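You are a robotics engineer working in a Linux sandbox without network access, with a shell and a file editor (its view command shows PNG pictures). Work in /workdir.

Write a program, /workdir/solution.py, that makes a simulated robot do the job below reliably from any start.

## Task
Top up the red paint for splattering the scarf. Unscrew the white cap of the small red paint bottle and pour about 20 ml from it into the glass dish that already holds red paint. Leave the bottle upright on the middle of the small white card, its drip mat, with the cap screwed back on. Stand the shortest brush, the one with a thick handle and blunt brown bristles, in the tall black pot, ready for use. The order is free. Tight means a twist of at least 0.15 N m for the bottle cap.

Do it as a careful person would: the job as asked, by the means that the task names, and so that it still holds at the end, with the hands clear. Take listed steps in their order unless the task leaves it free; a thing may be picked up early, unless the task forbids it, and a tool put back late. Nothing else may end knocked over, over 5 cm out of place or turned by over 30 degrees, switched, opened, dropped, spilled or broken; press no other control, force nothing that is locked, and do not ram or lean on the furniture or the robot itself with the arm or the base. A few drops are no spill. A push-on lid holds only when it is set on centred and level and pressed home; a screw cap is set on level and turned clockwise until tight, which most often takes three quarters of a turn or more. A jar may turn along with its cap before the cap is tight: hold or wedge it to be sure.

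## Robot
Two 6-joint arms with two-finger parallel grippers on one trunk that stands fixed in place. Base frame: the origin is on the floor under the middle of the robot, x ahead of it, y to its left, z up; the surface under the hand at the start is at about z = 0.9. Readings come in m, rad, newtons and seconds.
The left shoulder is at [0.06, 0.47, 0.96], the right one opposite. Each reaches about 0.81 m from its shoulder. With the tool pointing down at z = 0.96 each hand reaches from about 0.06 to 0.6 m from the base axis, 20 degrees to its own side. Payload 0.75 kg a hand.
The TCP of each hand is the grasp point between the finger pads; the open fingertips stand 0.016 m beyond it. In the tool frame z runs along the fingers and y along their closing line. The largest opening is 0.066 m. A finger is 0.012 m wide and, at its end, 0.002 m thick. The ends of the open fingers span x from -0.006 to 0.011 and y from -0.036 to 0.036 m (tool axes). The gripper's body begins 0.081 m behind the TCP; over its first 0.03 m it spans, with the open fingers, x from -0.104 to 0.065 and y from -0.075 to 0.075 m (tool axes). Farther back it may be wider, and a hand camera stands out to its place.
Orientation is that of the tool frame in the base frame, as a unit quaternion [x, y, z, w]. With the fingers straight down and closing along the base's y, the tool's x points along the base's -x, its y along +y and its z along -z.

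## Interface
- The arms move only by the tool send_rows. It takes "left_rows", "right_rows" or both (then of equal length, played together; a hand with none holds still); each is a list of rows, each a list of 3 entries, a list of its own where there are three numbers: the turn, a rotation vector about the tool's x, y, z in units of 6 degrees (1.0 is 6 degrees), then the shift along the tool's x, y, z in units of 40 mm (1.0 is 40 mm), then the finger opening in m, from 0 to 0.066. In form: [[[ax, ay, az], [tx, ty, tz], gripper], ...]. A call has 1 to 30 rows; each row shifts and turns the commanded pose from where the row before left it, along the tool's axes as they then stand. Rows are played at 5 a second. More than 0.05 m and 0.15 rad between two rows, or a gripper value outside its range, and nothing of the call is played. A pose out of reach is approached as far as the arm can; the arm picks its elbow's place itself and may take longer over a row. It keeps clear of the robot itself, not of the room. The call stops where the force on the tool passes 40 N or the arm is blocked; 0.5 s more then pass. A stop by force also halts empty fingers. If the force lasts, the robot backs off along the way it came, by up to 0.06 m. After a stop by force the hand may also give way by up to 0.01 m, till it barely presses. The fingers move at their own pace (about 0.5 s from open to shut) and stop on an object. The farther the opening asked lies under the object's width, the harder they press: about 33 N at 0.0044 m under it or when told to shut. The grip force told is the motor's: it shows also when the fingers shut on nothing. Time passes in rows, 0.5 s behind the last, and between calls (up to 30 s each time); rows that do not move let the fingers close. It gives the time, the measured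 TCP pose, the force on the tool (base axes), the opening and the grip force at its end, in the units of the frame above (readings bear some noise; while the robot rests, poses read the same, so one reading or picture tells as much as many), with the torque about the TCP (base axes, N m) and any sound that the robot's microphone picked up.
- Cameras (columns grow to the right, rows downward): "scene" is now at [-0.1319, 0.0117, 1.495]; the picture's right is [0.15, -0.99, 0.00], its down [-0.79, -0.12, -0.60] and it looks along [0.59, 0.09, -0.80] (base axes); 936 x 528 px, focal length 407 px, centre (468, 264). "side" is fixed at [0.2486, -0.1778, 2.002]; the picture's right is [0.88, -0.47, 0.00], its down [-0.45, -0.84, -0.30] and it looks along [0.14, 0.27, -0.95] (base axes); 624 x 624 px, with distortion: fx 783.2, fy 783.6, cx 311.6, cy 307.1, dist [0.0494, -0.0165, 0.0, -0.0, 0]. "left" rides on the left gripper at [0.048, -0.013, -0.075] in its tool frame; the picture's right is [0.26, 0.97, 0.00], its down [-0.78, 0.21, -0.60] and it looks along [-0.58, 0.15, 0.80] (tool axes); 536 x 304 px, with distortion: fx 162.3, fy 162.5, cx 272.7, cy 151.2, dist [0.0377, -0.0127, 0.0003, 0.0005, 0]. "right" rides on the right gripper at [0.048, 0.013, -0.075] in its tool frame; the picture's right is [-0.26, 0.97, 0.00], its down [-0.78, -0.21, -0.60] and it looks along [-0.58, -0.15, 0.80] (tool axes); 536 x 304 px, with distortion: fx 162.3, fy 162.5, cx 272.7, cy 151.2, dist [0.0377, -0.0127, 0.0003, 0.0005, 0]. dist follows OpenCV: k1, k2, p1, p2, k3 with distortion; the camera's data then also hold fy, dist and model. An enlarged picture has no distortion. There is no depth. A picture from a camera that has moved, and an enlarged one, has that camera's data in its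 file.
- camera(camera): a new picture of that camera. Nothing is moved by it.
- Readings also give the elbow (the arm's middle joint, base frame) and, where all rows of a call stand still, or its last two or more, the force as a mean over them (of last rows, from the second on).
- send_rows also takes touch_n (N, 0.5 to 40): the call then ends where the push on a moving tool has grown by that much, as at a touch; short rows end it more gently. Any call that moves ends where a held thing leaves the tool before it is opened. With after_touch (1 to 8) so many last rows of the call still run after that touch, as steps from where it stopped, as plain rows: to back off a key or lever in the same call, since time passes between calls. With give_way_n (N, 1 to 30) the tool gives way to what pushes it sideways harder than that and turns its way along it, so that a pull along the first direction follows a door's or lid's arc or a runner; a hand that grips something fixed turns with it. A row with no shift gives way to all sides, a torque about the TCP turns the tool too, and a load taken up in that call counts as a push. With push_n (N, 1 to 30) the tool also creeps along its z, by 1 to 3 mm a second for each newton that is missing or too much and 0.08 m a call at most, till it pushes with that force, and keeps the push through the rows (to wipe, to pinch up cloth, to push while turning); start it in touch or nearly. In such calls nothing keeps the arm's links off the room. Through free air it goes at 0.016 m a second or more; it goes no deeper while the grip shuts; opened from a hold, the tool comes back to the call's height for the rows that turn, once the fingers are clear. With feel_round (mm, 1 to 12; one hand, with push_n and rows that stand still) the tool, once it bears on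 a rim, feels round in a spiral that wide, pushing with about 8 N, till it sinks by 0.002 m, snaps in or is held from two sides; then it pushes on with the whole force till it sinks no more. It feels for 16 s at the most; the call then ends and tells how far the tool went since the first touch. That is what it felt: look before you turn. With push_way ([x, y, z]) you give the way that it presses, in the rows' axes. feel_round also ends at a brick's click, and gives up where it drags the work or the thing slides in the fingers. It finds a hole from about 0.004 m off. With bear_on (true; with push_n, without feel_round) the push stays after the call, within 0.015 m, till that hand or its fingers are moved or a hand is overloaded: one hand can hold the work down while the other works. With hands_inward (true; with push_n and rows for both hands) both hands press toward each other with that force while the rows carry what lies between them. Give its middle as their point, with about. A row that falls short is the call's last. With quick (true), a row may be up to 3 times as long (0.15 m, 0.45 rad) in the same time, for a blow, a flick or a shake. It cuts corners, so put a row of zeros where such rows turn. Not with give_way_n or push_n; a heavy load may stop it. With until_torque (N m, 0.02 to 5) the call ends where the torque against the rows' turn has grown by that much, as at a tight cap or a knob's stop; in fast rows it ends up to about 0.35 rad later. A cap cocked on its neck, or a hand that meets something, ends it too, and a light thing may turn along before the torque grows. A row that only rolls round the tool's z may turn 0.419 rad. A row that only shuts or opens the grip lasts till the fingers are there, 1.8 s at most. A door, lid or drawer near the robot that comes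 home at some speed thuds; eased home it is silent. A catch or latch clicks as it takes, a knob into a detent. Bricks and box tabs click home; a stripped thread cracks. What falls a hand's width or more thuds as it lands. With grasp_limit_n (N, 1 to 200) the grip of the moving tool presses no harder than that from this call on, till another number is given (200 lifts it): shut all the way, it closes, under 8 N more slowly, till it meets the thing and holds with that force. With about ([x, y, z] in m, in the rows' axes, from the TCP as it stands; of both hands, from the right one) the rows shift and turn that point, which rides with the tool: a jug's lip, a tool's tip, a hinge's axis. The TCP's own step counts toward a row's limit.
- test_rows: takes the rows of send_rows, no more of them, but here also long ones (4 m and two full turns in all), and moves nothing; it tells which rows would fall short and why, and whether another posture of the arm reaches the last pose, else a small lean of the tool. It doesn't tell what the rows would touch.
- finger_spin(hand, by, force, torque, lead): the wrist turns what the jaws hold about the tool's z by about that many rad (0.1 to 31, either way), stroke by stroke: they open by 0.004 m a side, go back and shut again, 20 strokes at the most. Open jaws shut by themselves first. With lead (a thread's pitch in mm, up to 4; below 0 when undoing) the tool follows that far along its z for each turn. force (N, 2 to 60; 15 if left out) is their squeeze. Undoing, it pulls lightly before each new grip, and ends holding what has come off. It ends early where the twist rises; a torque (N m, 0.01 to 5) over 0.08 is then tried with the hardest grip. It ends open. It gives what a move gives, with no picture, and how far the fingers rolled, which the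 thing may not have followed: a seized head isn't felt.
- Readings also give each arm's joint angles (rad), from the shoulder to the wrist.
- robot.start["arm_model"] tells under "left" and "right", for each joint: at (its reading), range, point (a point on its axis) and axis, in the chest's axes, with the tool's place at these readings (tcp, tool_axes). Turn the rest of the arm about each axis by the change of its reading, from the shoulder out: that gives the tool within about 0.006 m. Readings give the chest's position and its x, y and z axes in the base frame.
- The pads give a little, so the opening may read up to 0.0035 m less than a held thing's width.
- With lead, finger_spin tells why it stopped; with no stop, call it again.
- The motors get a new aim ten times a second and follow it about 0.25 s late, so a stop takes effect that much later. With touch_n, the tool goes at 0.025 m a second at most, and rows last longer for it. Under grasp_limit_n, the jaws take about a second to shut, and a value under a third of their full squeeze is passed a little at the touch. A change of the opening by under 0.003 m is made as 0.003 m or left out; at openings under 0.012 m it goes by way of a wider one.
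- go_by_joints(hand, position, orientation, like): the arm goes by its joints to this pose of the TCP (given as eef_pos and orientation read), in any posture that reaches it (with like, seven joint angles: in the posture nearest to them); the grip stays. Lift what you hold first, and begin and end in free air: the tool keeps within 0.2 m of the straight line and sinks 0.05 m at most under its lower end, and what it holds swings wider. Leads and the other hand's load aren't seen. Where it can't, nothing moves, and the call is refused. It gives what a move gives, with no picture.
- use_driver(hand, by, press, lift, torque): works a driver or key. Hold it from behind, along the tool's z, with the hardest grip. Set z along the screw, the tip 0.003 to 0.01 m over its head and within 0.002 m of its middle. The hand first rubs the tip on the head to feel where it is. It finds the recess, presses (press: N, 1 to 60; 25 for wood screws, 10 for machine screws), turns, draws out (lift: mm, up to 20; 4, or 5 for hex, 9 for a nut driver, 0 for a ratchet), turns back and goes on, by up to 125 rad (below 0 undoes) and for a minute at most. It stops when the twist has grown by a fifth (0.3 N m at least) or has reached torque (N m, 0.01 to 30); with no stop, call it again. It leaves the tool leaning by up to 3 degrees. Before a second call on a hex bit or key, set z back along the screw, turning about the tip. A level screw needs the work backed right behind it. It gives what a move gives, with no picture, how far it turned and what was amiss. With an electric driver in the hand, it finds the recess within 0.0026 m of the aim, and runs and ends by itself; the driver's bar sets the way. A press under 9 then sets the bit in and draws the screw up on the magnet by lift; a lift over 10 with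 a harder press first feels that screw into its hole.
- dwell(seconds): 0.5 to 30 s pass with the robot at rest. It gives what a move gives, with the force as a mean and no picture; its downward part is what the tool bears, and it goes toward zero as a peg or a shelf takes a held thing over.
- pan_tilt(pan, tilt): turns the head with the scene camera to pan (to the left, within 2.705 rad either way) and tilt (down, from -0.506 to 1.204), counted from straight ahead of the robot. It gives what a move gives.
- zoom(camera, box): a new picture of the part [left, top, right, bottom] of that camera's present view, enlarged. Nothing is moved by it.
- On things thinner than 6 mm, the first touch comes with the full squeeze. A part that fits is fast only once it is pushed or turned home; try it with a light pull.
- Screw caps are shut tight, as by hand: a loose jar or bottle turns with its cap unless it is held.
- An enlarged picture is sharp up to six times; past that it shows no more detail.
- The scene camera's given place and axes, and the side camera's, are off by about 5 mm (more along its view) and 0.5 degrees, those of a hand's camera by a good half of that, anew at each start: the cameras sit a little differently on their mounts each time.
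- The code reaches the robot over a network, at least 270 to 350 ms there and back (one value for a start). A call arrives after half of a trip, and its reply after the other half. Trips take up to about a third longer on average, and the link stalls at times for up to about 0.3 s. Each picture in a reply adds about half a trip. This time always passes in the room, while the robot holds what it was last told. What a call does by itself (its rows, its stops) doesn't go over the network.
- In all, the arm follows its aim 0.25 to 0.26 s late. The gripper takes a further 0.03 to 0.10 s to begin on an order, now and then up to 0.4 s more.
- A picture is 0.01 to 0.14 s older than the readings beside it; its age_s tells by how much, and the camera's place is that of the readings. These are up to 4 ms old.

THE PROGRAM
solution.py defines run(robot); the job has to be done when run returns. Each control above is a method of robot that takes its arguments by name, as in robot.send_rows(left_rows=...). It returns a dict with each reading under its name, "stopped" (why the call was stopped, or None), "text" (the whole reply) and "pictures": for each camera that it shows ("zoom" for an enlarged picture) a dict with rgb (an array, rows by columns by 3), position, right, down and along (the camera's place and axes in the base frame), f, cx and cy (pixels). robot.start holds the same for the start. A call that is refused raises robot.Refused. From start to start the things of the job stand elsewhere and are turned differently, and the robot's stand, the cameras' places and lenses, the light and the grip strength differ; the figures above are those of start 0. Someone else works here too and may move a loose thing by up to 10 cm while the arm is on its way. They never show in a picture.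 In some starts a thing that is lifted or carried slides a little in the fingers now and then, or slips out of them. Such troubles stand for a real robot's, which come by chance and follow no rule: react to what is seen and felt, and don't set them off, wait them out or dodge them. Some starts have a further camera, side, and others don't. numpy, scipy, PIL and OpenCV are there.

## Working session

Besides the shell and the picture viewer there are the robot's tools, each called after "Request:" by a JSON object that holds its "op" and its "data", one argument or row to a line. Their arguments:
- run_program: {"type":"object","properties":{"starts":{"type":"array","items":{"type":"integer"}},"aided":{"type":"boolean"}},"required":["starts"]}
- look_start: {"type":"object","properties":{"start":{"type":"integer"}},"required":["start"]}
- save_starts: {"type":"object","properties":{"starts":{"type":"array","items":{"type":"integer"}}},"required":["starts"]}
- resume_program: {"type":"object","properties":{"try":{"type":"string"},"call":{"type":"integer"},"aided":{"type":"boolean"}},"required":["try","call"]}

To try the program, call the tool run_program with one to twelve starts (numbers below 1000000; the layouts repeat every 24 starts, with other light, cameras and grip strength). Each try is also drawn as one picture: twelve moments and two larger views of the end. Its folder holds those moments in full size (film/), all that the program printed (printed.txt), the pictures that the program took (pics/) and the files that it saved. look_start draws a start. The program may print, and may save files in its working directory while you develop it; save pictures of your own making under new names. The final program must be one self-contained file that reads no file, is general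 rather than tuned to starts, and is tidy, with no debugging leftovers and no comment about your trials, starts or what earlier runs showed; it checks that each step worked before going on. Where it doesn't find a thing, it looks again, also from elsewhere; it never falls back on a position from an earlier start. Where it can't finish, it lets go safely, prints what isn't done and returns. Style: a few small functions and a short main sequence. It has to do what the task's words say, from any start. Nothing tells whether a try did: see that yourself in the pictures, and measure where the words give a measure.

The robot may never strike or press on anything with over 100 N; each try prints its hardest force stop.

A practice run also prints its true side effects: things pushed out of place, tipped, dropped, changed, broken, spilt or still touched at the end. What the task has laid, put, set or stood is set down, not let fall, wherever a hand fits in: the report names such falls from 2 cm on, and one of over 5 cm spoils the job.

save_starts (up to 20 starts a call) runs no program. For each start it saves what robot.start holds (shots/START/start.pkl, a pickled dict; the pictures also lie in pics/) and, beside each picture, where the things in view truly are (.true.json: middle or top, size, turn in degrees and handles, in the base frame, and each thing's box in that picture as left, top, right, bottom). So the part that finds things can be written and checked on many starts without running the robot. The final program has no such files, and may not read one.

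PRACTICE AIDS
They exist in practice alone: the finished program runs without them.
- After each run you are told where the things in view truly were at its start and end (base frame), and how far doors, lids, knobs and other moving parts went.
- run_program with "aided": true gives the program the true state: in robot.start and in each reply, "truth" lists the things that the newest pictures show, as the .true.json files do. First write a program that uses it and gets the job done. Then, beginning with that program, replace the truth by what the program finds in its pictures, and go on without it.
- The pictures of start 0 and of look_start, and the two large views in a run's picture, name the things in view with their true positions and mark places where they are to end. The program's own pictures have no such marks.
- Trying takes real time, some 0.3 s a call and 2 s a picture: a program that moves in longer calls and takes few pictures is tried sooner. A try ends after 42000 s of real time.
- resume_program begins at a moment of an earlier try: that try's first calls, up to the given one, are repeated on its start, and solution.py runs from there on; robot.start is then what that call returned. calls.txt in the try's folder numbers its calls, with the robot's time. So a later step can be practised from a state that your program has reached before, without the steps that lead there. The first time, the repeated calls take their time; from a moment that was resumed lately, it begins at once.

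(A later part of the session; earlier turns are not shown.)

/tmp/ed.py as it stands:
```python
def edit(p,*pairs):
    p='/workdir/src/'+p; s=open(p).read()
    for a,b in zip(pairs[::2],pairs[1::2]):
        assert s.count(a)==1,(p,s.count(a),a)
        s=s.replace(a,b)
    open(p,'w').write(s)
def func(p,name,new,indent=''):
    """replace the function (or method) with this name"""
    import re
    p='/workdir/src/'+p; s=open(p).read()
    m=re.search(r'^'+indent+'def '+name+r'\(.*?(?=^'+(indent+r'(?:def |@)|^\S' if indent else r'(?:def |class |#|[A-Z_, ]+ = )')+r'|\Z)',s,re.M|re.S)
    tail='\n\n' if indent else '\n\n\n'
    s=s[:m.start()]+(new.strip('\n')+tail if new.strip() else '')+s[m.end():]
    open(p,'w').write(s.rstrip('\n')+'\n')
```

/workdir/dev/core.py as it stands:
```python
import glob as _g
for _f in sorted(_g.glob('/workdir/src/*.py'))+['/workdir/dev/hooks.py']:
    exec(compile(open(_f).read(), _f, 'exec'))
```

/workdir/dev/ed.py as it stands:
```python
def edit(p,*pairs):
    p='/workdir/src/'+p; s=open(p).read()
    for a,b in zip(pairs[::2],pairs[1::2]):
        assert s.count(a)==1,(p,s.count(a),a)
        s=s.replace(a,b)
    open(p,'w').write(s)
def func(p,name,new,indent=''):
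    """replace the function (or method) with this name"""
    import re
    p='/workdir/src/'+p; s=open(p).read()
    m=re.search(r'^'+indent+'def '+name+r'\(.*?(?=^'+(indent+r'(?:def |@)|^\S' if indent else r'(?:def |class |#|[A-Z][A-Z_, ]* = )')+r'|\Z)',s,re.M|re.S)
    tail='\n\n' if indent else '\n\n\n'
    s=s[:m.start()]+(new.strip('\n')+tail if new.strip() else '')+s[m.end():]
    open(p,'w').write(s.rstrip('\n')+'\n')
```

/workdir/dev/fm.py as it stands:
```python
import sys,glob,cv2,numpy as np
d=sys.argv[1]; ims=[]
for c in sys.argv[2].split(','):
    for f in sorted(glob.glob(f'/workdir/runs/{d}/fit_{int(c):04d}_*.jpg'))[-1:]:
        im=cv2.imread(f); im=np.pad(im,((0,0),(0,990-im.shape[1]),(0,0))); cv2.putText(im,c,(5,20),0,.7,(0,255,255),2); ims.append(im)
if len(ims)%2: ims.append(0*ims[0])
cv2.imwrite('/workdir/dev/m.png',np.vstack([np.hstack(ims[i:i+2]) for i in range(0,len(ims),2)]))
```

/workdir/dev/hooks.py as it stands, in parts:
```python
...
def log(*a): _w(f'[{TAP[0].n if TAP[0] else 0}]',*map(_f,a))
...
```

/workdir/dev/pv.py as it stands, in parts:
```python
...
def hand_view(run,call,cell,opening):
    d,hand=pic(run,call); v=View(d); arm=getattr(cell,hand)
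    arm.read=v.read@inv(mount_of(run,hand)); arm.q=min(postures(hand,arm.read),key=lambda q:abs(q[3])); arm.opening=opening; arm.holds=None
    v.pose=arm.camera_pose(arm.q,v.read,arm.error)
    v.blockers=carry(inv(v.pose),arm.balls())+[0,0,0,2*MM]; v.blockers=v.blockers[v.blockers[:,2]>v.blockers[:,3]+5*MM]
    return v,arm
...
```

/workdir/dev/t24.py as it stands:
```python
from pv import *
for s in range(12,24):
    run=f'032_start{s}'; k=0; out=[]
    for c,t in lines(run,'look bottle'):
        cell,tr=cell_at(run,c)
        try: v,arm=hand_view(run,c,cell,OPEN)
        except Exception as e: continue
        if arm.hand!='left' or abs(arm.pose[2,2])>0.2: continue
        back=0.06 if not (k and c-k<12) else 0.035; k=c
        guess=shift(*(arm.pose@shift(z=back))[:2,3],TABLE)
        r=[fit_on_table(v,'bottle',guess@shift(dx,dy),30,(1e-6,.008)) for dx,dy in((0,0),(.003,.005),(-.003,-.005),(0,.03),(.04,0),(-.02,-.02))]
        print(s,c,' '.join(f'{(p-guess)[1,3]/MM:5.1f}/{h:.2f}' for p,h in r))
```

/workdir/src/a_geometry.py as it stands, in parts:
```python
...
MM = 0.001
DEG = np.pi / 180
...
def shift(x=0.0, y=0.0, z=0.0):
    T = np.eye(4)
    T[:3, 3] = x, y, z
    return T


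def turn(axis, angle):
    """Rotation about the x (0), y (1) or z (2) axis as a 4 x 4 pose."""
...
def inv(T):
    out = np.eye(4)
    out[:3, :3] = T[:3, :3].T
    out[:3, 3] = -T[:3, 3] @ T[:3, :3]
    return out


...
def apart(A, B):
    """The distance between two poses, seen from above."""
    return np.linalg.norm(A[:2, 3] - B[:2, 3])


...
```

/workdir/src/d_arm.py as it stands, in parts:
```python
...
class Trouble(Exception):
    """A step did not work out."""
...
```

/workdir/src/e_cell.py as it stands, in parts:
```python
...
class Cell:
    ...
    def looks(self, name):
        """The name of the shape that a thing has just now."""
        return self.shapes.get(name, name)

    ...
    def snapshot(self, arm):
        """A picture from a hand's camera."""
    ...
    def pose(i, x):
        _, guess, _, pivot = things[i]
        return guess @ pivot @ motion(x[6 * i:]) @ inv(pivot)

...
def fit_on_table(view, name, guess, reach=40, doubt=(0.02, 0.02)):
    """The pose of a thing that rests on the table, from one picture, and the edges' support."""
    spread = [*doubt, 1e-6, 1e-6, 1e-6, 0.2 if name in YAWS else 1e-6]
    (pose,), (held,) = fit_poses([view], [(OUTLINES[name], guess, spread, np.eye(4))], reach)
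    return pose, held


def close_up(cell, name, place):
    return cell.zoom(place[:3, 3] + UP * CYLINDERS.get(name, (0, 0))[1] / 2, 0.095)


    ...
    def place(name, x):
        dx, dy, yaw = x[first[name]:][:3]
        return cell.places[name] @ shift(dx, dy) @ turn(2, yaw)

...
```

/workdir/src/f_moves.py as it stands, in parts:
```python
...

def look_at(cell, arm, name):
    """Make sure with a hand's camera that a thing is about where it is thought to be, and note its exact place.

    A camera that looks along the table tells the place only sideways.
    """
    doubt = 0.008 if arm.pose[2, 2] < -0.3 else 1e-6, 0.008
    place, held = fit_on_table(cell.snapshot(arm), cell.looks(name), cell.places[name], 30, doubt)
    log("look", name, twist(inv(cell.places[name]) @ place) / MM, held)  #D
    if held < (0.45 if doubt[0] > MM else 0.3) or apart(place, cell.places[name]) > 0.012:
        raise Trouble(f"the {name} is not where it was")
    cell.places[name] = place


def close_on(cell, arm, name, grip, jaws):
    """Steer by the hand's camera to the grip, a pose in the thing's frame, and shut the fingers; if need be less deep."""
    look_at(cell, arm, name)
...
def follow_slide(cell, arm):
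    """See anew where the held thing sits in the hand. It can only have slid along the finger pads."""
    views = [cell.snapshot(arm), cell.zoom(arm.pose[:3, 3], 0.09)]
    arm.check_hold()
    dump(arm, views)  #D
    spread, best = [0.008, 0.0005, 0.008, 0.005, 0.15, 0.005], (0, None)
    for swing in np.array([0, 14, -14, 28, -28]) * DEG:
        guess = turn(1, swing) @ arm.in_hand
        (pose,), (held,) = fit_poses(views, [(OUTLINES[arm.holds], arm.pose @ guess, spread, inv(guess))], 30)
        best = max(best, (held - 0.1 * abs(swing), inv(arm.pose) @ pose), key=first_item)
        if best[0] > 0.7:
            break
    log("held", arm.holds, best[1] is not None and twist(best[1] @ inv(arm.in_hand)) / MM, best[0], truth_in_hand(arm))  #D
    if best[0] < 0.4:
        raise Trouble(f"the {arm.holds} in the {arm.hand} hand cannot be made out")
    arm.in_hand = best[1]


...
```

```bash
cd /workdir/dev && sed -i 's/postures(hand,arm.read)/postures(hand,arm.read,0)/' pv.py && python t24.py; python fm.py 032_start23 378,428,438,$(grep -m1 pair ../runs/032_start23/printed.txt | tr -d '[' | cut -d']' -f1); grep 'pair\|held cap\|: the' ../runs/032_start23/printed.txt | cut -c1-150
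```

```text
12 275   0.6/0.45   0.5/0.78   1.6/0.38  15.0/0.44   1.6/0.48 -15.9/0.26
12 282  -0.8/0.42  -0.7/0.50  -0.4/0.36  30.3/0.28   8.6/0.37 -19.2/0.24
13 251  -4.6/0.64  -5.0/0.36  -4.6/0.56  27.4/0.38   2.3/0.40  -7.5/0.32
13 259   0.4/0.47   1.3/0.39  -0.4/0.39  35.9/0.39  13.9/0.48 -23.6/0.25
14 237  -0.3/0.70  -0.5/0.45   0.2/0.52  34.3/0.34  -2.7/0.45 -19.1/0.35
14 248   0.6/0.76   0.2/0.45   0.7/0.50  35.0/0.27  -2.5/0.50 -10.5/0.36
15 202   4.2/0.44   4.6/0.46   3.8/0.35  25.8/0.28   1.7/0.49 -24.3/0.23
15 208   0.1/0.70   0.9/0.60  -0.7/0.52  21.7/0.36  -0.7/0.42 -16.2/0.33
17 322   0.1/0.55   0.0/0.66   0.0/0.51  16.0/0.38  -1.3/0.52 -30.1/0.27
17 328   0.2/0.66   0.3/0.55   0.4/0.49  35.4/0.36  -0.9/0.54 -20.3/0.33
20 314   1.1/0.57   1.7/0.61   0.5/0.36  36.2/0.26  10.5/0.43 -26.3/0.30
20 320   0.1/0.55   0.8/0.37  -0.8/0.33  25.4/0.29   9.3/0.32 -30.0/0.25
21 209   2.0/0.85   1.9/0.49   2.2/0.58  16.1/0.58  12.3/0.50 -16.6/0.38
21 215   0.5/0.75   0.4/0.51   0.5/0.58  20.7/0.44   4.0/0.46 -18.4/0.46
22 212   0.2/0.55   0.9/0.34  -0.5/0.46  35.5/0.32   9.3/0.55 -12.3/0.19
22 219  -0.6/0.35   0.2/0.34  -1.1/0.27  34.7/0.20   8.1/0.44 -14.6/0.13
23 208  -1.5/0.42  -1.4/0.40  -1.5/0.31  32.9/0.23  -0.7/0.44 -12.6/0.23
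23 218   0.1/0.46   0.1/0.42  -0.5/0.52  34.4/0.27   3.6/0.36 -10.2/0.22
23 241  -1.7/0.36  -1.6/0.47  -1.7/0.51  32.7/0.25  -0.9/0.28 -13.2/0.30
23 251   0.2/0.55   0.4/0.46  -0.2/0.36  34.7/0.35   3.8/0.50 -28.0/0.24
open_bottle: the bottle is not where it was
[291] pair [0.5459 0.4286] [ 5.9  1.  37. ] [-0.    -0.029  1.   ] [-0.008 -0.008  1.   ] 0.9014
open_bottle: the cap and the bottle's neck cannot be made out
[378] held cap [ -1.9  -0.5 -10.2   0.3  25.9  -0.4] 0.6129 [true [-3.9 -1.7  9. ] 1]
[407] pair [0.6368 0.5455] [-4.6  1.  35.1] [-0.01   0.008  1.   ] [-0.035 -0.004  0.999] 0.9011
[423] pair [0.6354 0.48] [ 0.6 -0.4 33.6] [-0.012  0.009  1.   ] [-0.015  0.011  1.   ] 0.9006
[428] held cap [  3.9  -0.1  -9.3   0.5 -50.5  -0.1] 0.5495 [true [-3.9 -4.2  5.8] 3]
[438] held cap [ 3.9 -0.1 -9.7  0.3 21.9 -0.1] 0.5 [true [0.7 2.3 8.4] 1]
[480] held cap [  0.4  -1.1  -1.6   0.2 -18.9  -0.1] 0.9512 [true [2.5 2.3 6.8] 1]
[515] pair [0.6538 0.8562] [ 2.9 -3.9 35.1] [-0.007  0.01   1.   ] [-0.035 -0.03   0.999] 0.9034
[529] pair [0.639 0.8571] [-0.8  1.1 23.7] [-0.008  0.013  1.   ] [-0.002 -0.02   1.   ] 0.9032
[544] pair [0.5871 0.8973] [ 0.1 -0.4 10.1] [-0.01   0.006  1.   ] [-0.001  0.011  1.   ] 0.9038
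[553] pair [0.5753 0.8143] [ 0.  -0.2  1.1] [0.002 0.016 1.   ] [-0.015 -0.011  1.   ] 0.9036
[555] send_rows STOPPED: stopped in row 19 (right hand): the torque grew by the amount asked; the commanded pose is now the measured one
[561] pair [0.5621 0.5231] [-1.3  2.1 -7.2] [0.045 0.062 0.997] [ 0.053 -0.002  0.999] 0.9042
```

View /workdir/dev/m.png

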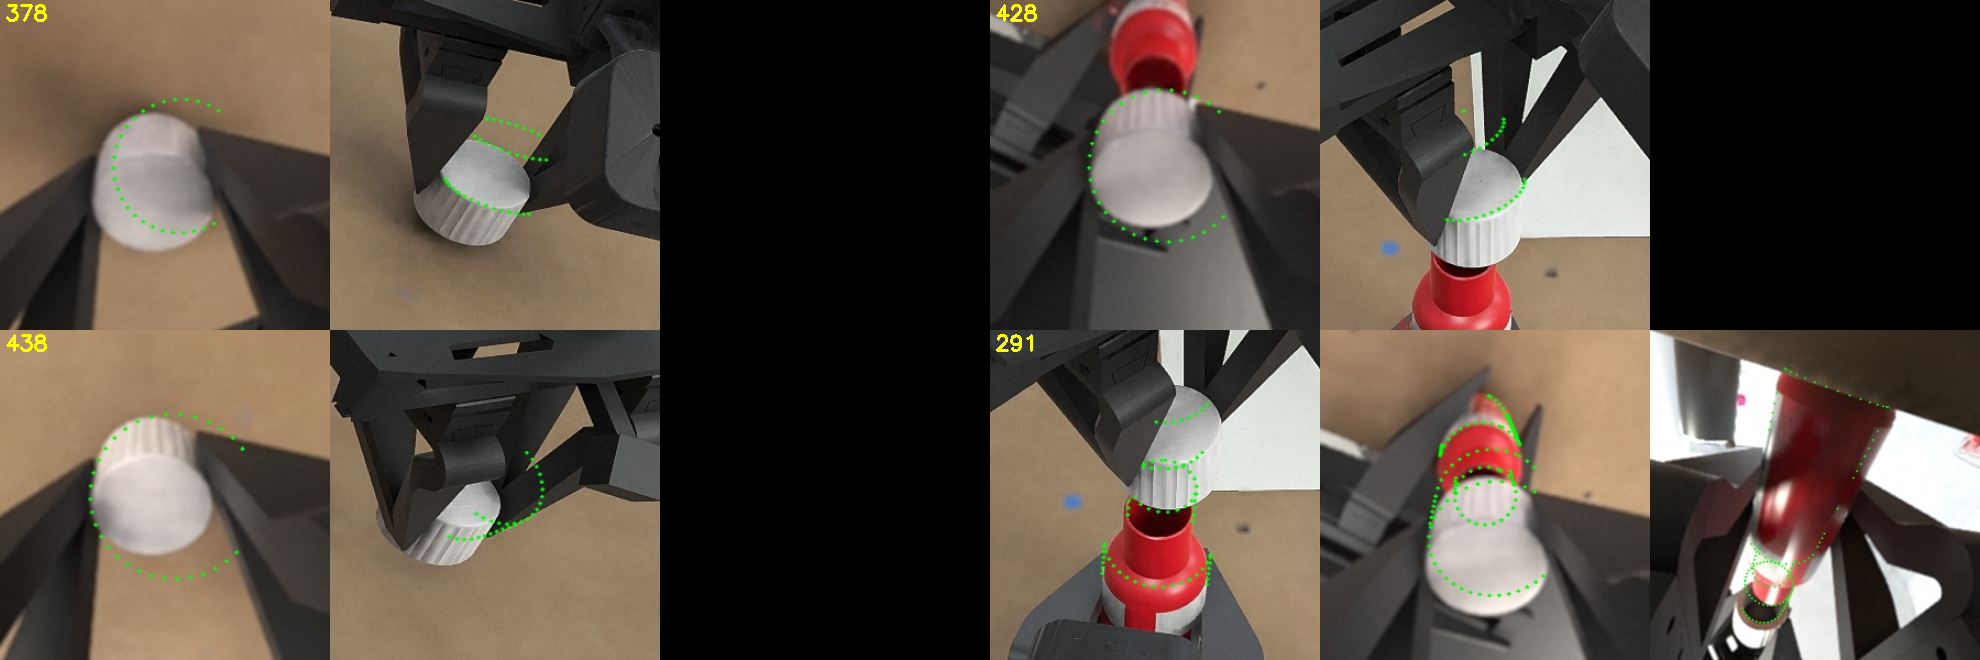

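```bash
cd /workdir/dev && python - <<'E'
from ed import *
func('f_moves.py','look_at','''
def look_at(cell, arm, name):
    """Make sure with a hand's camera that a thing is about where it is thought to be, and note its exact place.

    A camera that looks along the table tells the place only sideways, and the head's has to confirm it.
    """
    shape, known, level = cell.looks(name), cell.places[name], arm.pose[2, 2] > -0.3
    fits = [fit_on_table(cell.snapshot(arm), shape, known, 30, (1e-6 if level else 0.008, 0.008))]
    if level:
        fits.append(fit_on_table(close_up(cell, name, known), shape, known))
    log("look", name, [((inv(known) @ place)[:2, 3] / MM, held) for place, held in fits])  #D
    if fits[-1][1] < 0.45 or max(apart(place, known) for place, _ in fits) > 0.012:
        raise Trouble(f"the {name} is not where it was")
    cell.places[name] = fits[0][0]
''')
edit('f_moves.py','''    for swing in np.array([0, 14, -14, 28, -28]) * DEG:
        guess = turn(1, swing) @ arm.in_hand
''','''    for swing, outwards in ((0, 0), (0.25, 0), (-0.25, 0), (0, 0.01), (0, -0.01), (0.5, 0), (-0.5, 0)):
        guess = shift(z=outwards) @ turn(1, swing) @ arm.in_hand
''')
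E
cd .. && python dev/build.py 032_start19 177
```

```text
(no output)
```

Request:
{"op": "resume_program", "data": {
  "try": "032_start19",
  "call": 177,
  "aided": true
}}

```text
start 19: the program ran to its end; ended at 509 s after 110 calls; force stops 0; side effects: red bottle tipped; picture: runs/035_start19/film.png
truly, at the start (base frame, m): paint bottle middle [0.501, -0.05, 0.948], turned -90.0 degrees; red paint dish middle [0.504, 0.139, 0.918], turned -167.0 degrees; blank gift card middle [0.425, -0.04, 0.9], turned 0.0 degrees; stencil brush middle [0.405, -0.264, 0.907], turned -56.0 degrees; brush pot middle [0.589, -0.057, 0.962], turned -89.0 degrees; bottle cap middle [0.502, -0.05, 0.988], turned -90.0 degrees
truly, at the end (base frame, m): paint bottle middle [0.555, -0.129, 0.916], turned -121.0 degrees; red paint dish middle [0.504, 0.139, 0.918], turned -167.0 degrees; blank gift card middle [0.425, -0.04, 0.9], turned 0.0 degrees; stencil brush middle [0.595, -0.056, 0.977], turned 21.0 degrees; brush pot middle [0.589, -0.057, 0.962], turned -89.0 degrees
open_bottle: there is no room to take the bottle
open_bottle: there is no room to take the bottle
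open_bottle: there is no room to take the bottle
open_bottle: there is no room to take the bottle
open_bottle: there is no room to take the bottle
place_bottle: there is no room to take the bottle
place_bottle: there is no room to take the bottle
place_bottle: there is no room to take the bottle
place_bottle: there is no room to take the bottle
place_bottle: there is no room to take the bottle
Not done: pouring the paint, screwing the cap back on, standing the bottle on the card
```

```bash
cd /workdir; wc -l src/*.py; cat runs/035_start19/log.txt | tail -40
```

```text
  176 src/a_geometry.py
  198 src/b_vision.py
  107 src/c_things.py
  192 src/d_arm.py
  322 src/e_cell.py
  200 src/f_moves.py
   75 src/g_brush.py
  124 src/h_bottle.py
  200 src/i_cap.py
  122 src/j_pour.py
   64 src/k_main.py
 1780 total
[241] on card 134
[241] lying plans bottle 0 0
!! place_bottle: there is no room to take the bottle
== c0243_place_bottle call 243 t 453.8
[247] search table edge 0.8533 [ 0.247 -0.438]
[248] search card 0.9994 [ 0.429 -0.037]
[249] search pot 0.8531 [ 0.594 -0.053]
[250] search dish 0.8003 [0.507 0.142]
[252] search fallen bottle 0.4131 [ 0.54  -0.113]
[252] on card 133.9
[252] lying plans bottle 0 0
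!! place_bottle: there is no room to take the bottle
== c0254_place_bottle call 254 t 467.3
[258] search table edge 0.8631 [ 0.247 -0.442]
[259] search card 0.9994 [ 0.429 -0.037]
[260] search pot 0.8418 [ 0.594 -0.053]
[261] search dish 0.8235 [0.507 0.142]
[263] search fallen bottle 0.3882 [ 0.54  -0.113]
[263] on card 133.9
[263] lying plans bottle 0 0
!! place_bottle: there is no room to take the bottle
== c0265_place_bottle call 265 t 481.3
[269] search table edge 0.8441 [ 0.247 -0.438]
[270] search card 0.9994 [ 0.429 -0.037]
[271] search pot 0.843 [ 0.594 -0.053]
[272] search dish 0.8229 [0.507 0.142]
[274] search fallen bottle 0.4055 [ 0.542 -0.114]
[274] on card 136
[274] lying plans bottle 0 0
!! place_bottle: there is no room to take the bottle
== c0276_place_bottle call 276 t 495.1
[280] search table edge 0.8626 [ 0.247 -0.442]
[281] search card 0.9994 [ 0.429 -0.037]
[282] search pot 0.8699 [ 0.594 -0.053]
[283] search dish 0.8225 [0.507 0.142]
[285] search fallen bottle 0.4029 [ 0.54  -0.113]
[285] on card 134
[285] lying plans bottle 0 0
!! place_bottle: there is no room to take the bottle
!! Not done: pouring the paint, screwing the cap back on, standing the bottle on the card
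```

```bash
cd /workdir; cat src/a_geometry.py src/b_vision.py
```

```text
from contextlib import closing, suppress
from copy import copy
from itertools import product

import cv2
import numpy as np
from scipy.spatial.distance import cdist
from scipy.spatial.transform import Rotation

# ---------------------------------------------------------------- geometry

MM = 0.001
DEG = np.pi / 180
TABLE = 0.9
UP = np.array([0.0, 0.0, 1.0])


def first_item(plan):
    return plan[0]


def unit(v):
    return v / np.linalg.norm(v, axis=-1, keepdims=True)


def shift(x=0.0, y=0.0, z=0.0):
    T = np.eye(4)
    T[:3, 3] = x, y, z
    return T


def turn(axis, angle):
    """Rotation about the x (0), y (1) or z (2) axis as a 4 x 4 pose."""
    T, i, j = np.eye(4), (axis + 1) % 3, (axis + 2) % 3
    T[i, i] = T[j, j] = np.cos(angle)
    T[j, i] = np.sin(angle)
    T[i, j] = -T[j, i]
    return T


def motion(v):
    """Pose from a shift and a rotation vector."""
    T = shift(*v[:3])
    T[:3, :3] = cv2.Rodrigues(np.asarray(v[3:6], float))[0]
    return T


def twist(T):
    """Shift and rotation vector of a pose."""
    return np.r_[T[:3, 3], Rotation.from_matrix(T[:3, :3]).as_rotvec()]


def inv(T):
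    out = np.eye(4)
    out[:3, :3] = T[:3, :3].T
    out[:3, 3] = -T[:3, 3] @ T[:3, :3]
    return out


def apply(T, points):
    return points @ T[:3, :3].T + T[:3, 3]


def angle_between(a, b):
    return np.arccos(np.clip(unit(a) @ unit(b), -1, 1))


def apart(A, B):
    """The distance between two poses, seen from above."""
    return np.linalg.norm(A[:2, 3] - B[:2, 3])


def between(A, B, step, turn_step):
    """Poses on the straight way from A (left out) to B."""
    v = twist(inv(A) @ B)
    n = int(max(1, np.ceil(np.linalg.norm(v[:3]) / step), np.ceil(np.linalg.norm(v[3:]) / turn_step)))
    return [A @ motion(v * (i + 1) / n) for i in range(n)]


def above(T, height):
    return shift(z=height) @ T


def behind(T, distance):
    return T @ shift(z=-distance)


def upright(T, place):
    """The pose stood upright at a place, without turning it about the vertical."""
    return shift(*place[:3, 3]) @ turn(2, np.arctan2(T[1, 0] - T[0, 1], T[0, 0] + T[1, 1]))


def grid(xs, ys, zs):
    """All combinations of the coordinates, given in mm."""
    return np.stack(np.meshgrid(xs, ys, zs), -1).reshape(-1, 3) * MM


def circle(radius, z, n=12):
    a = np.arange(n) * 2 * np.pi / n
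    return np.stack([radius * np.cos(a), radius * np.sin(a), z + 0 * a], 1) * MM


def arc(radius, z):
    """Points on the side of a circle that faces -x."""
    return circle(radius, z, 14)[5:10]


def balls(points, radius):
    return np.c_[points, np.full(len(points), radius * MM)]


def carry(T, spheres):
    return np.c_[apply(T, spheres[:, :3]), spheres[:, 3]]


def gaps(spheres, cylinders):
    """Distances between balls and upright cylinders (x, y, radius, top)."""
    side = np.linalg.norm(spheres[:, None, :2] - cylinders[:, :2], axis=2) - cylinders[:, 2]
    over = spheres[:, 2:3] - cylinders[:, 3]
    return np.where((side > 0) & (over > 0), np.hypot(side, over), np.maximum(side, over)) - spheres[:, 3:]


def ball_gap(a, b):
    return (cdist(a[:, :3], b[:, :3]) - a[:, 3:] - b[:, 3]).min()


# ---------------------------------------------------------------- kinematics

SIGN = {"left": -1, "right": 1}
UPPER_ARM, FOREARM, HAND, ELBOW_OFFSET = 0.3059, 0.3, 0.1998, 0.1966
JOINT_LOW = np.array([-3.054, -1.815, 0.035, -3.054, -1.833, -3.054])
JOINT_HIGH = np.array([3.054, 1.222, 3.106, 3.054, 2.199, 3.054])
LINK_TO_TOOL = turn(1, np.pi / 2)


def shoulder(hand):
    return np.array([0.06, -0.47 * SIGN[hand], 0.96])


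def tool_pose(point, heading, pitch, roll=0.0):
    """TCP at the point, the fingers pointing along the heading and down by the pitch."""
    return shift(*point) @ turn(2, heading) @ turn(1, pitch) @ turn(0, roll) @ LINK_TO_TOOL


def bearing(hand, point):
    d = point[:2] - shoulder(hand)[:2]
    return np.arctan2(d[1], d[0])


def links(hand, q):
    """Elbow and wrist points and the tool's pose for six joint angles."""
    s = SIGN[hand]
    base = shift(*shoulder(hand)) @ turn(2, s * q[0])
    elbow = base @ turn(1, q[1] + ELBOW_OFFSET) @ shift(z=UPPER_ARM)
    wrist = elbow @ turn(1, q[2] - ELBOW_OFFSET - np.pi / 2) @ shift(FOREARM)
    tool = wrist @ turn(0, s * q[3]) @ turn(1, q[4]) @ turn(0, s * q[5]) @ shift(HAND) @ LINK_TO_TOOL
    return elbow[:3, 3], wrist[:3, 3], tool


def postures(hand, T, offsets):
    """The readings of the joints, elbow up, that put the tool at T when they lie short of the truth by the offsets."""
    w = T[:3, 3] - HAND * T[:3, 2] - shoulder(hand)
    d = np.linalg.norm(w)
    if not 0.1 < d < UPPER_ARM + FOREARM:
        return []
    yaw, lean = np.arctan2(w[1], w[0]), np.arctan2(np.hypot(w[0], w[1]), w[2])
    upper = lean - np.arccos((UPPER_ARM**2 + d * d - FOREARM**2) / (2 * UPPER_ARM * d)) - ELBOW_OFFSET
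    fore = lean + np.arccos((FOREARM**2 + d * d - UPPER_ARM**2) / (2 * FOREARM * d))
    W = (turn(2, yaw) @ turn(1, fore - np.pi / 2)).T @ T @ LINK_TO_TOOL.T
    s, bend = SIGN[hand], np.arccos(np.clip(W[0, 0], -1, 1))
    found = [np.array([s * yaw, upper, fore - upper, s * np.arctan2(f * W[1, 0], -f * W[2, 0]), f * bend,
                       s * np.arctan2(f * W[0, 1], f * W[0, 2])]) for f in (1, -1)]
    found = [(q - offsets + np.pi) % (2 * np.pi) - np.pi for q in found]
    return [q for q in found if (q > JOINT_LOW).all() and (q < JOINT_HIGH).all()]


# ---------------------------------------------------------------- pictures

class View:
    """A picture without distortion, with the pose that its camera was read to have."""

    def __init__(self, picture):
        rgb, self.f = picture["rgb"], picture["f"]
        self.centre = np.array([picture["cx"], picture["cy"]]) - 0.5
        if "dist" in picture:
            lens = np.array([[self.f, 0, self.centre[0]], [0, picture["fy"], self.centre[1]], [0, 0, 1]])
            self.f, self.centre = 2 * self.f, 2 * self.centre
            ideal = np.array([[self.f, 0, self.centre[0]], [0, self.f, self.centre[1]], [0, 0, 1]])
            size = 2 * rgb.shape[1], 2 * rgb.shape[0]
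            maps = cv2.initUndistortRectifyMap(lens, picture["dist"], None, ideal, size, cv2.CV_32FC1)
            rgb = cv2.remap(rgb, *maps, cv2.INTER_CUBIC, borderMode=cv2.BORDER_REPLICATE)
        self.rgb = rgb
        self.size = np.array(rgb.shape[1::-1])
        self.lab = cv2.GaussianBlur(cv2.cvtColor(rgb, cv2.COLOR_RGB2LAB).astype(np.float32), (0, 0), 1.1)
        u, _, v = np.linalg.svd(np.stack([picture["right"], picture["down"], picture["along"]], 1))
        self.read = shift(*picture["position"])
        self.read[:3, :3] = u @ v
        self.pose = self.read
        self.blockers = np.zeros((0, 4))

    def pixels(self, points):
        """Where points given in the camera's frame show."""
        return self.centre + self.f * points[..., :2] / np.maximum(points[..., 2:], 1e-3)

    def project(self, points):
        return self.pixels(apply(inv(self.pose), points))

    def inside(self, pixels, border=4):
        return ((pixels > border) & (pixels < self.size - 1 - border)).all(-1)

    def hidden(self, points):
        """Which points, given in the camera's frame, lie behind one of the blocking balls."""
        centres, radii = self.blockers[:, :3], self.blockers[:, 3]
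        along = unit(points) @ centres.T
        near = (centres ** 2).sum(1) - along ** 2 < radii ** 2
        return (near & (along > 0) & (along < np.linalg.norm(points, axis=1)[:, None])).any(1)


def sample(image, pixels):
    """The image's values at an array of pixels of any shape."""
    flat = pixels.reshape(-1, 2).astype(np.float32)
    padded = np.resize(flat, (-(-len(flat) // 1024), 1024, 2))
    values = cv2.remap(image, padded, None, cv2.INTER_LINEAR, borderMode=cv2.BORDER_REPLICATE)
    return values.reshape(-1, *image.shape[2:])[:len(flat)].reshape(*pixels.shape[:-1], *image.shape[2:])


# ---------------------------------------------------------------- outlines and their fit to edges

def segment(a, b, gap):
    """Points along an edge, each with the edge's direction."""
    a, b = np.array(a, float), np.array(b, float)
    t = np.linspace(0.05, 0.95, max(3, int(np.linalg.norm(b - a) / gap)))[:, None]
    return np.hstack([a + (b - a) * t, np.tile(unit(b - a), (len(t), 1))])


def polygon(corners, gap):
    edges = np.vstack([segment(a, b, gap) for a, b in zip(corners, np.roll(corners, 1, 0))])
    return lambda eye: edges


def revolved(walls, rings, gap):
    """Outline of a body of revolution about z, in mm.

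    A wall is (r0, z0, r1, z1). A ring is (r, z, face): its near half always shows, and its far half
    from above where face is 1 or from below where it is -1.
    """
    def outline(eye):
        eye, parts = eye / MM, []
        towards, distance = np.arctan2(eye[1], eye[0]), max(np.hypot(eye[0], eye[1]), 1e-6)
        for r0, z0, r1, z1 in walls:
            grazing = (r0 + (r1 - r0) / (z1 - z0) * (eye[2] - z0)) / distance
            if abs(grazing) < 0.95:
                for a in towards + np.arccos(grazing) * np.array([1, -1]):
                    c, s = np.cos(a), np.sin(a)
                    parts.append(segment([r0 * c, r0 * s, z0], [r1 * c, r1 * s, z1], gap))
        for r, z, face in rings:
            a = np.arange(0, 2 * np.pi, gap / r)
            a = a[(distance * np.cos(a - towards) > r) | (face * (eye[2] - z) > 0)]
            parts.append(np.stack([r * np.cos(a), r * np.sin(a), z + 0 * a, -np.sin(a), np.cos(a), 0 * a], 1))
        return np.vstack(parts) * [MM, MM, MM, 1, 1, 1]
    return outline


def placed(outline, T):
    """The outline of a thing that is fixed at T in another frame."""
    def moved(eye):
        edges = outline(apply(inv(T), eye))
        return np.hstack([apply(T, edges[:, :3]), edges[:, 3:] @ T[:3, :3].T])
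    return moved


def expected_edges(view, outline, T):
    """The visible outline of a thing at T in the camera's frame: its points, their pixels and normals."""
    edges = outline(inv(T)[:3, 3])
    points = apply(T, edges[:, :3])
    pixels = view.pixels(points)
    along = view.pixels(points + 1e-4 * edges[:, 3:] @ T[:3, :3].T) - pixels + 1e-12
    keep = (points[:, 2] > 0.02) & view.inside(pixels) & ~view.hidden(points)
    return edges[keep, :3], pixels[keep], unit(along[keep])[:, ::-1] * [1, -1]


def best_overlay(view, pixels, normals, reach, roll, scatter):
    """The pixels shifted by up to reach and turned by up to roll so that they lie on the most edges.

    A shift that is unlikely by its covariance, the scatter, has to earn that by more edges.
    """
    gradient = np.dstack([cv2.Sobel(view.lab, -1, 1, 0), cv2.Sobel(view.lab, -1, 0, 1)]) / 8
    steps = np.arange(-int(reach / 2), int(reach / 2) + 1) * 2
    moves = np.stack(np.meshgrid(steps, steps), -1).reshape(-1, 1, 2)
    cost = 0.02 * (moves @ np.linalg.inv(scatter) * moves).sum((1, 2))
    few = slice(None, None, 1 + len(pixels) // 120)
    middle, best = pixels.mean(0), (-1, pixels)
    turns = int(roll * np.linalg.norm(pixels - middle, axis=1).max() / 4)
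    for angle in np.linspace(-roll, roll, 2 * turns + 1) if turns else [0]:
        turned = (pixels - middle) @ turn(2, angle)[:2, :2].T + middle
        at = np.clip(np.round(turned[few] + moves).astype(int), 0, view.size - 1)
        g = gradient[at[..., 1], at[..., 0]]
        across = np.linalg.norm(g[..., :3] * normals[few, :1] + g[..., 3:] * normals[few, 1:], axis=-1)
        score = (across / (across + 4)).mean(1) - cost
        if score.max() > best[0]:
            best = score.max(), turned + moves[score.argmax()]
    return best[1]


def nearest_edges(view, pixels, normals, reach):
    """The marked edge near each pixel along its normal, and whether there is one."""
    steps = np.arange(-reach - 1, reach + 1.01, 0.5)
    line = sample(view.lab, pixels[:, None] + steps[:, None] * normals[:, None])
    g, steps = np.linalg.norm(line[:, 2:] - line[:, :-2], axis=-1), steps[2:-2]
    a, b, c = g[:, :-2], g[:, 1:-1], g[:, 2:]
    merit = ((b >= a) & (b >= c) & (b > 1.5)) * np.sqrt(b) * np.exp(-(steps / reach) ** 2)
    pick = np.arange(len(g)), merit.argmax(1)
    a, b, c = a[pick], b[pick], c[pick]
    offset = steps[pick[1]] + np.clip(0.25 * (a - c) / np.minimum(a - 2 * b + c, -1e-6), -0.25, 0.25)
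    return pixels + offset[:, None] * normals, merit[pick] > 0


def solve(matches, x, spread, noise):
    """Robust least squares: a match is (view, place, points, pixels, normals), x has a prior around zero."""
    def misses(x):
        return np.concatenate([[0]] + [((view.pixels(apply(place(x), points)) - pixels) * normals).sum(1)
                                       for view, place, points, pixels, normals in matches if len(points)])
    r = misses(x)
    J = np.stack([(misses(x + 1e-3 * s) - r) / 1e-3 for s in np.diag(spread)], 1) / noise
    r, z, dz = r / noise, x / spread, np.zeros(len(x))
    for _ in range(8):
        weighted = J.T / (1 + (r + J @ dz) ** 2) / 4
        dz = -np.linalg.solve(weighted @ J + np.eye(len(x)), weighted @ r + z)
    return x + dz * spread


def overlay_matches(sightings, x, spread, reach, roll):
    """Matches that pull the sightings of one view, as a whole, to where they fit the picture best."""
    view = sightings[0][0]
    found = [expected_edges(view, outline, place(x)) for _, outline, place in sightings]
    pixels, normals = (np.vstack([f[k] for f in found]) for k in (1, 2))
    if len(pixels) < 10:
        return []
    middles = [view.pixels(apply(sightings[0][2](x + dx), found[0][0].mean(0))) for dx in [0, *np.diag(spread)]]
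    steps = np.array(middles[1:]) - middles[0]
    moved = best_overlay(view, pixels, normals, reach, roll, steps.T @ steps + 9 * np.eye(2))
    moved = np.split(moved, np.cumsum([len(f[0]) for f in found]))
    return [(view, s[2], f[0], m, f[2]) for s, f, m in zip(sightings, found, moved)]


def edge_matches(sightings, x, reach):
    """For each (view, outline, place(x)) the match of its outline with the picture's edges within reach."""
    matches = []
    for view, outline, place in sightings:
        points, pixels, normals = expected_edges(view, outline, place(x))
        edges, ok = nearest_edges(view, pixels, normals, reach) if len(points) else (pixels, slice(0))
        matches.append((view, place, points[ok], edges[ok], normals[ok]))
    return matches


def refine(sightings, x, spread, reaches=(10, 6, 4, 2.5, 2)):
    """Fit x so that the sightings lie on the pictures' edges."""
    for reach in reaches:
        x = solve(edge_matches(sightings, x, reach), x, spread, reach / 4)
    return x


def support(sightings, x):
    """The share of the expected outline that lies on edges."""
    hits = [np.zeros(0, bool)]
    for view, outline, place in sightings:
        _, pixels, normals = expected_edges(view, outline, place(x))
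        if len(pixels):
            edges, ok = nearest_edges(view, pixels, normals, 3)
            hits.append(ok & (np.linalg.norm(edges - pixels, axis=1) < 1.5))
    hits = np.concatenate(hits)
    return hits.sum() / max(len(hits), 30)
```

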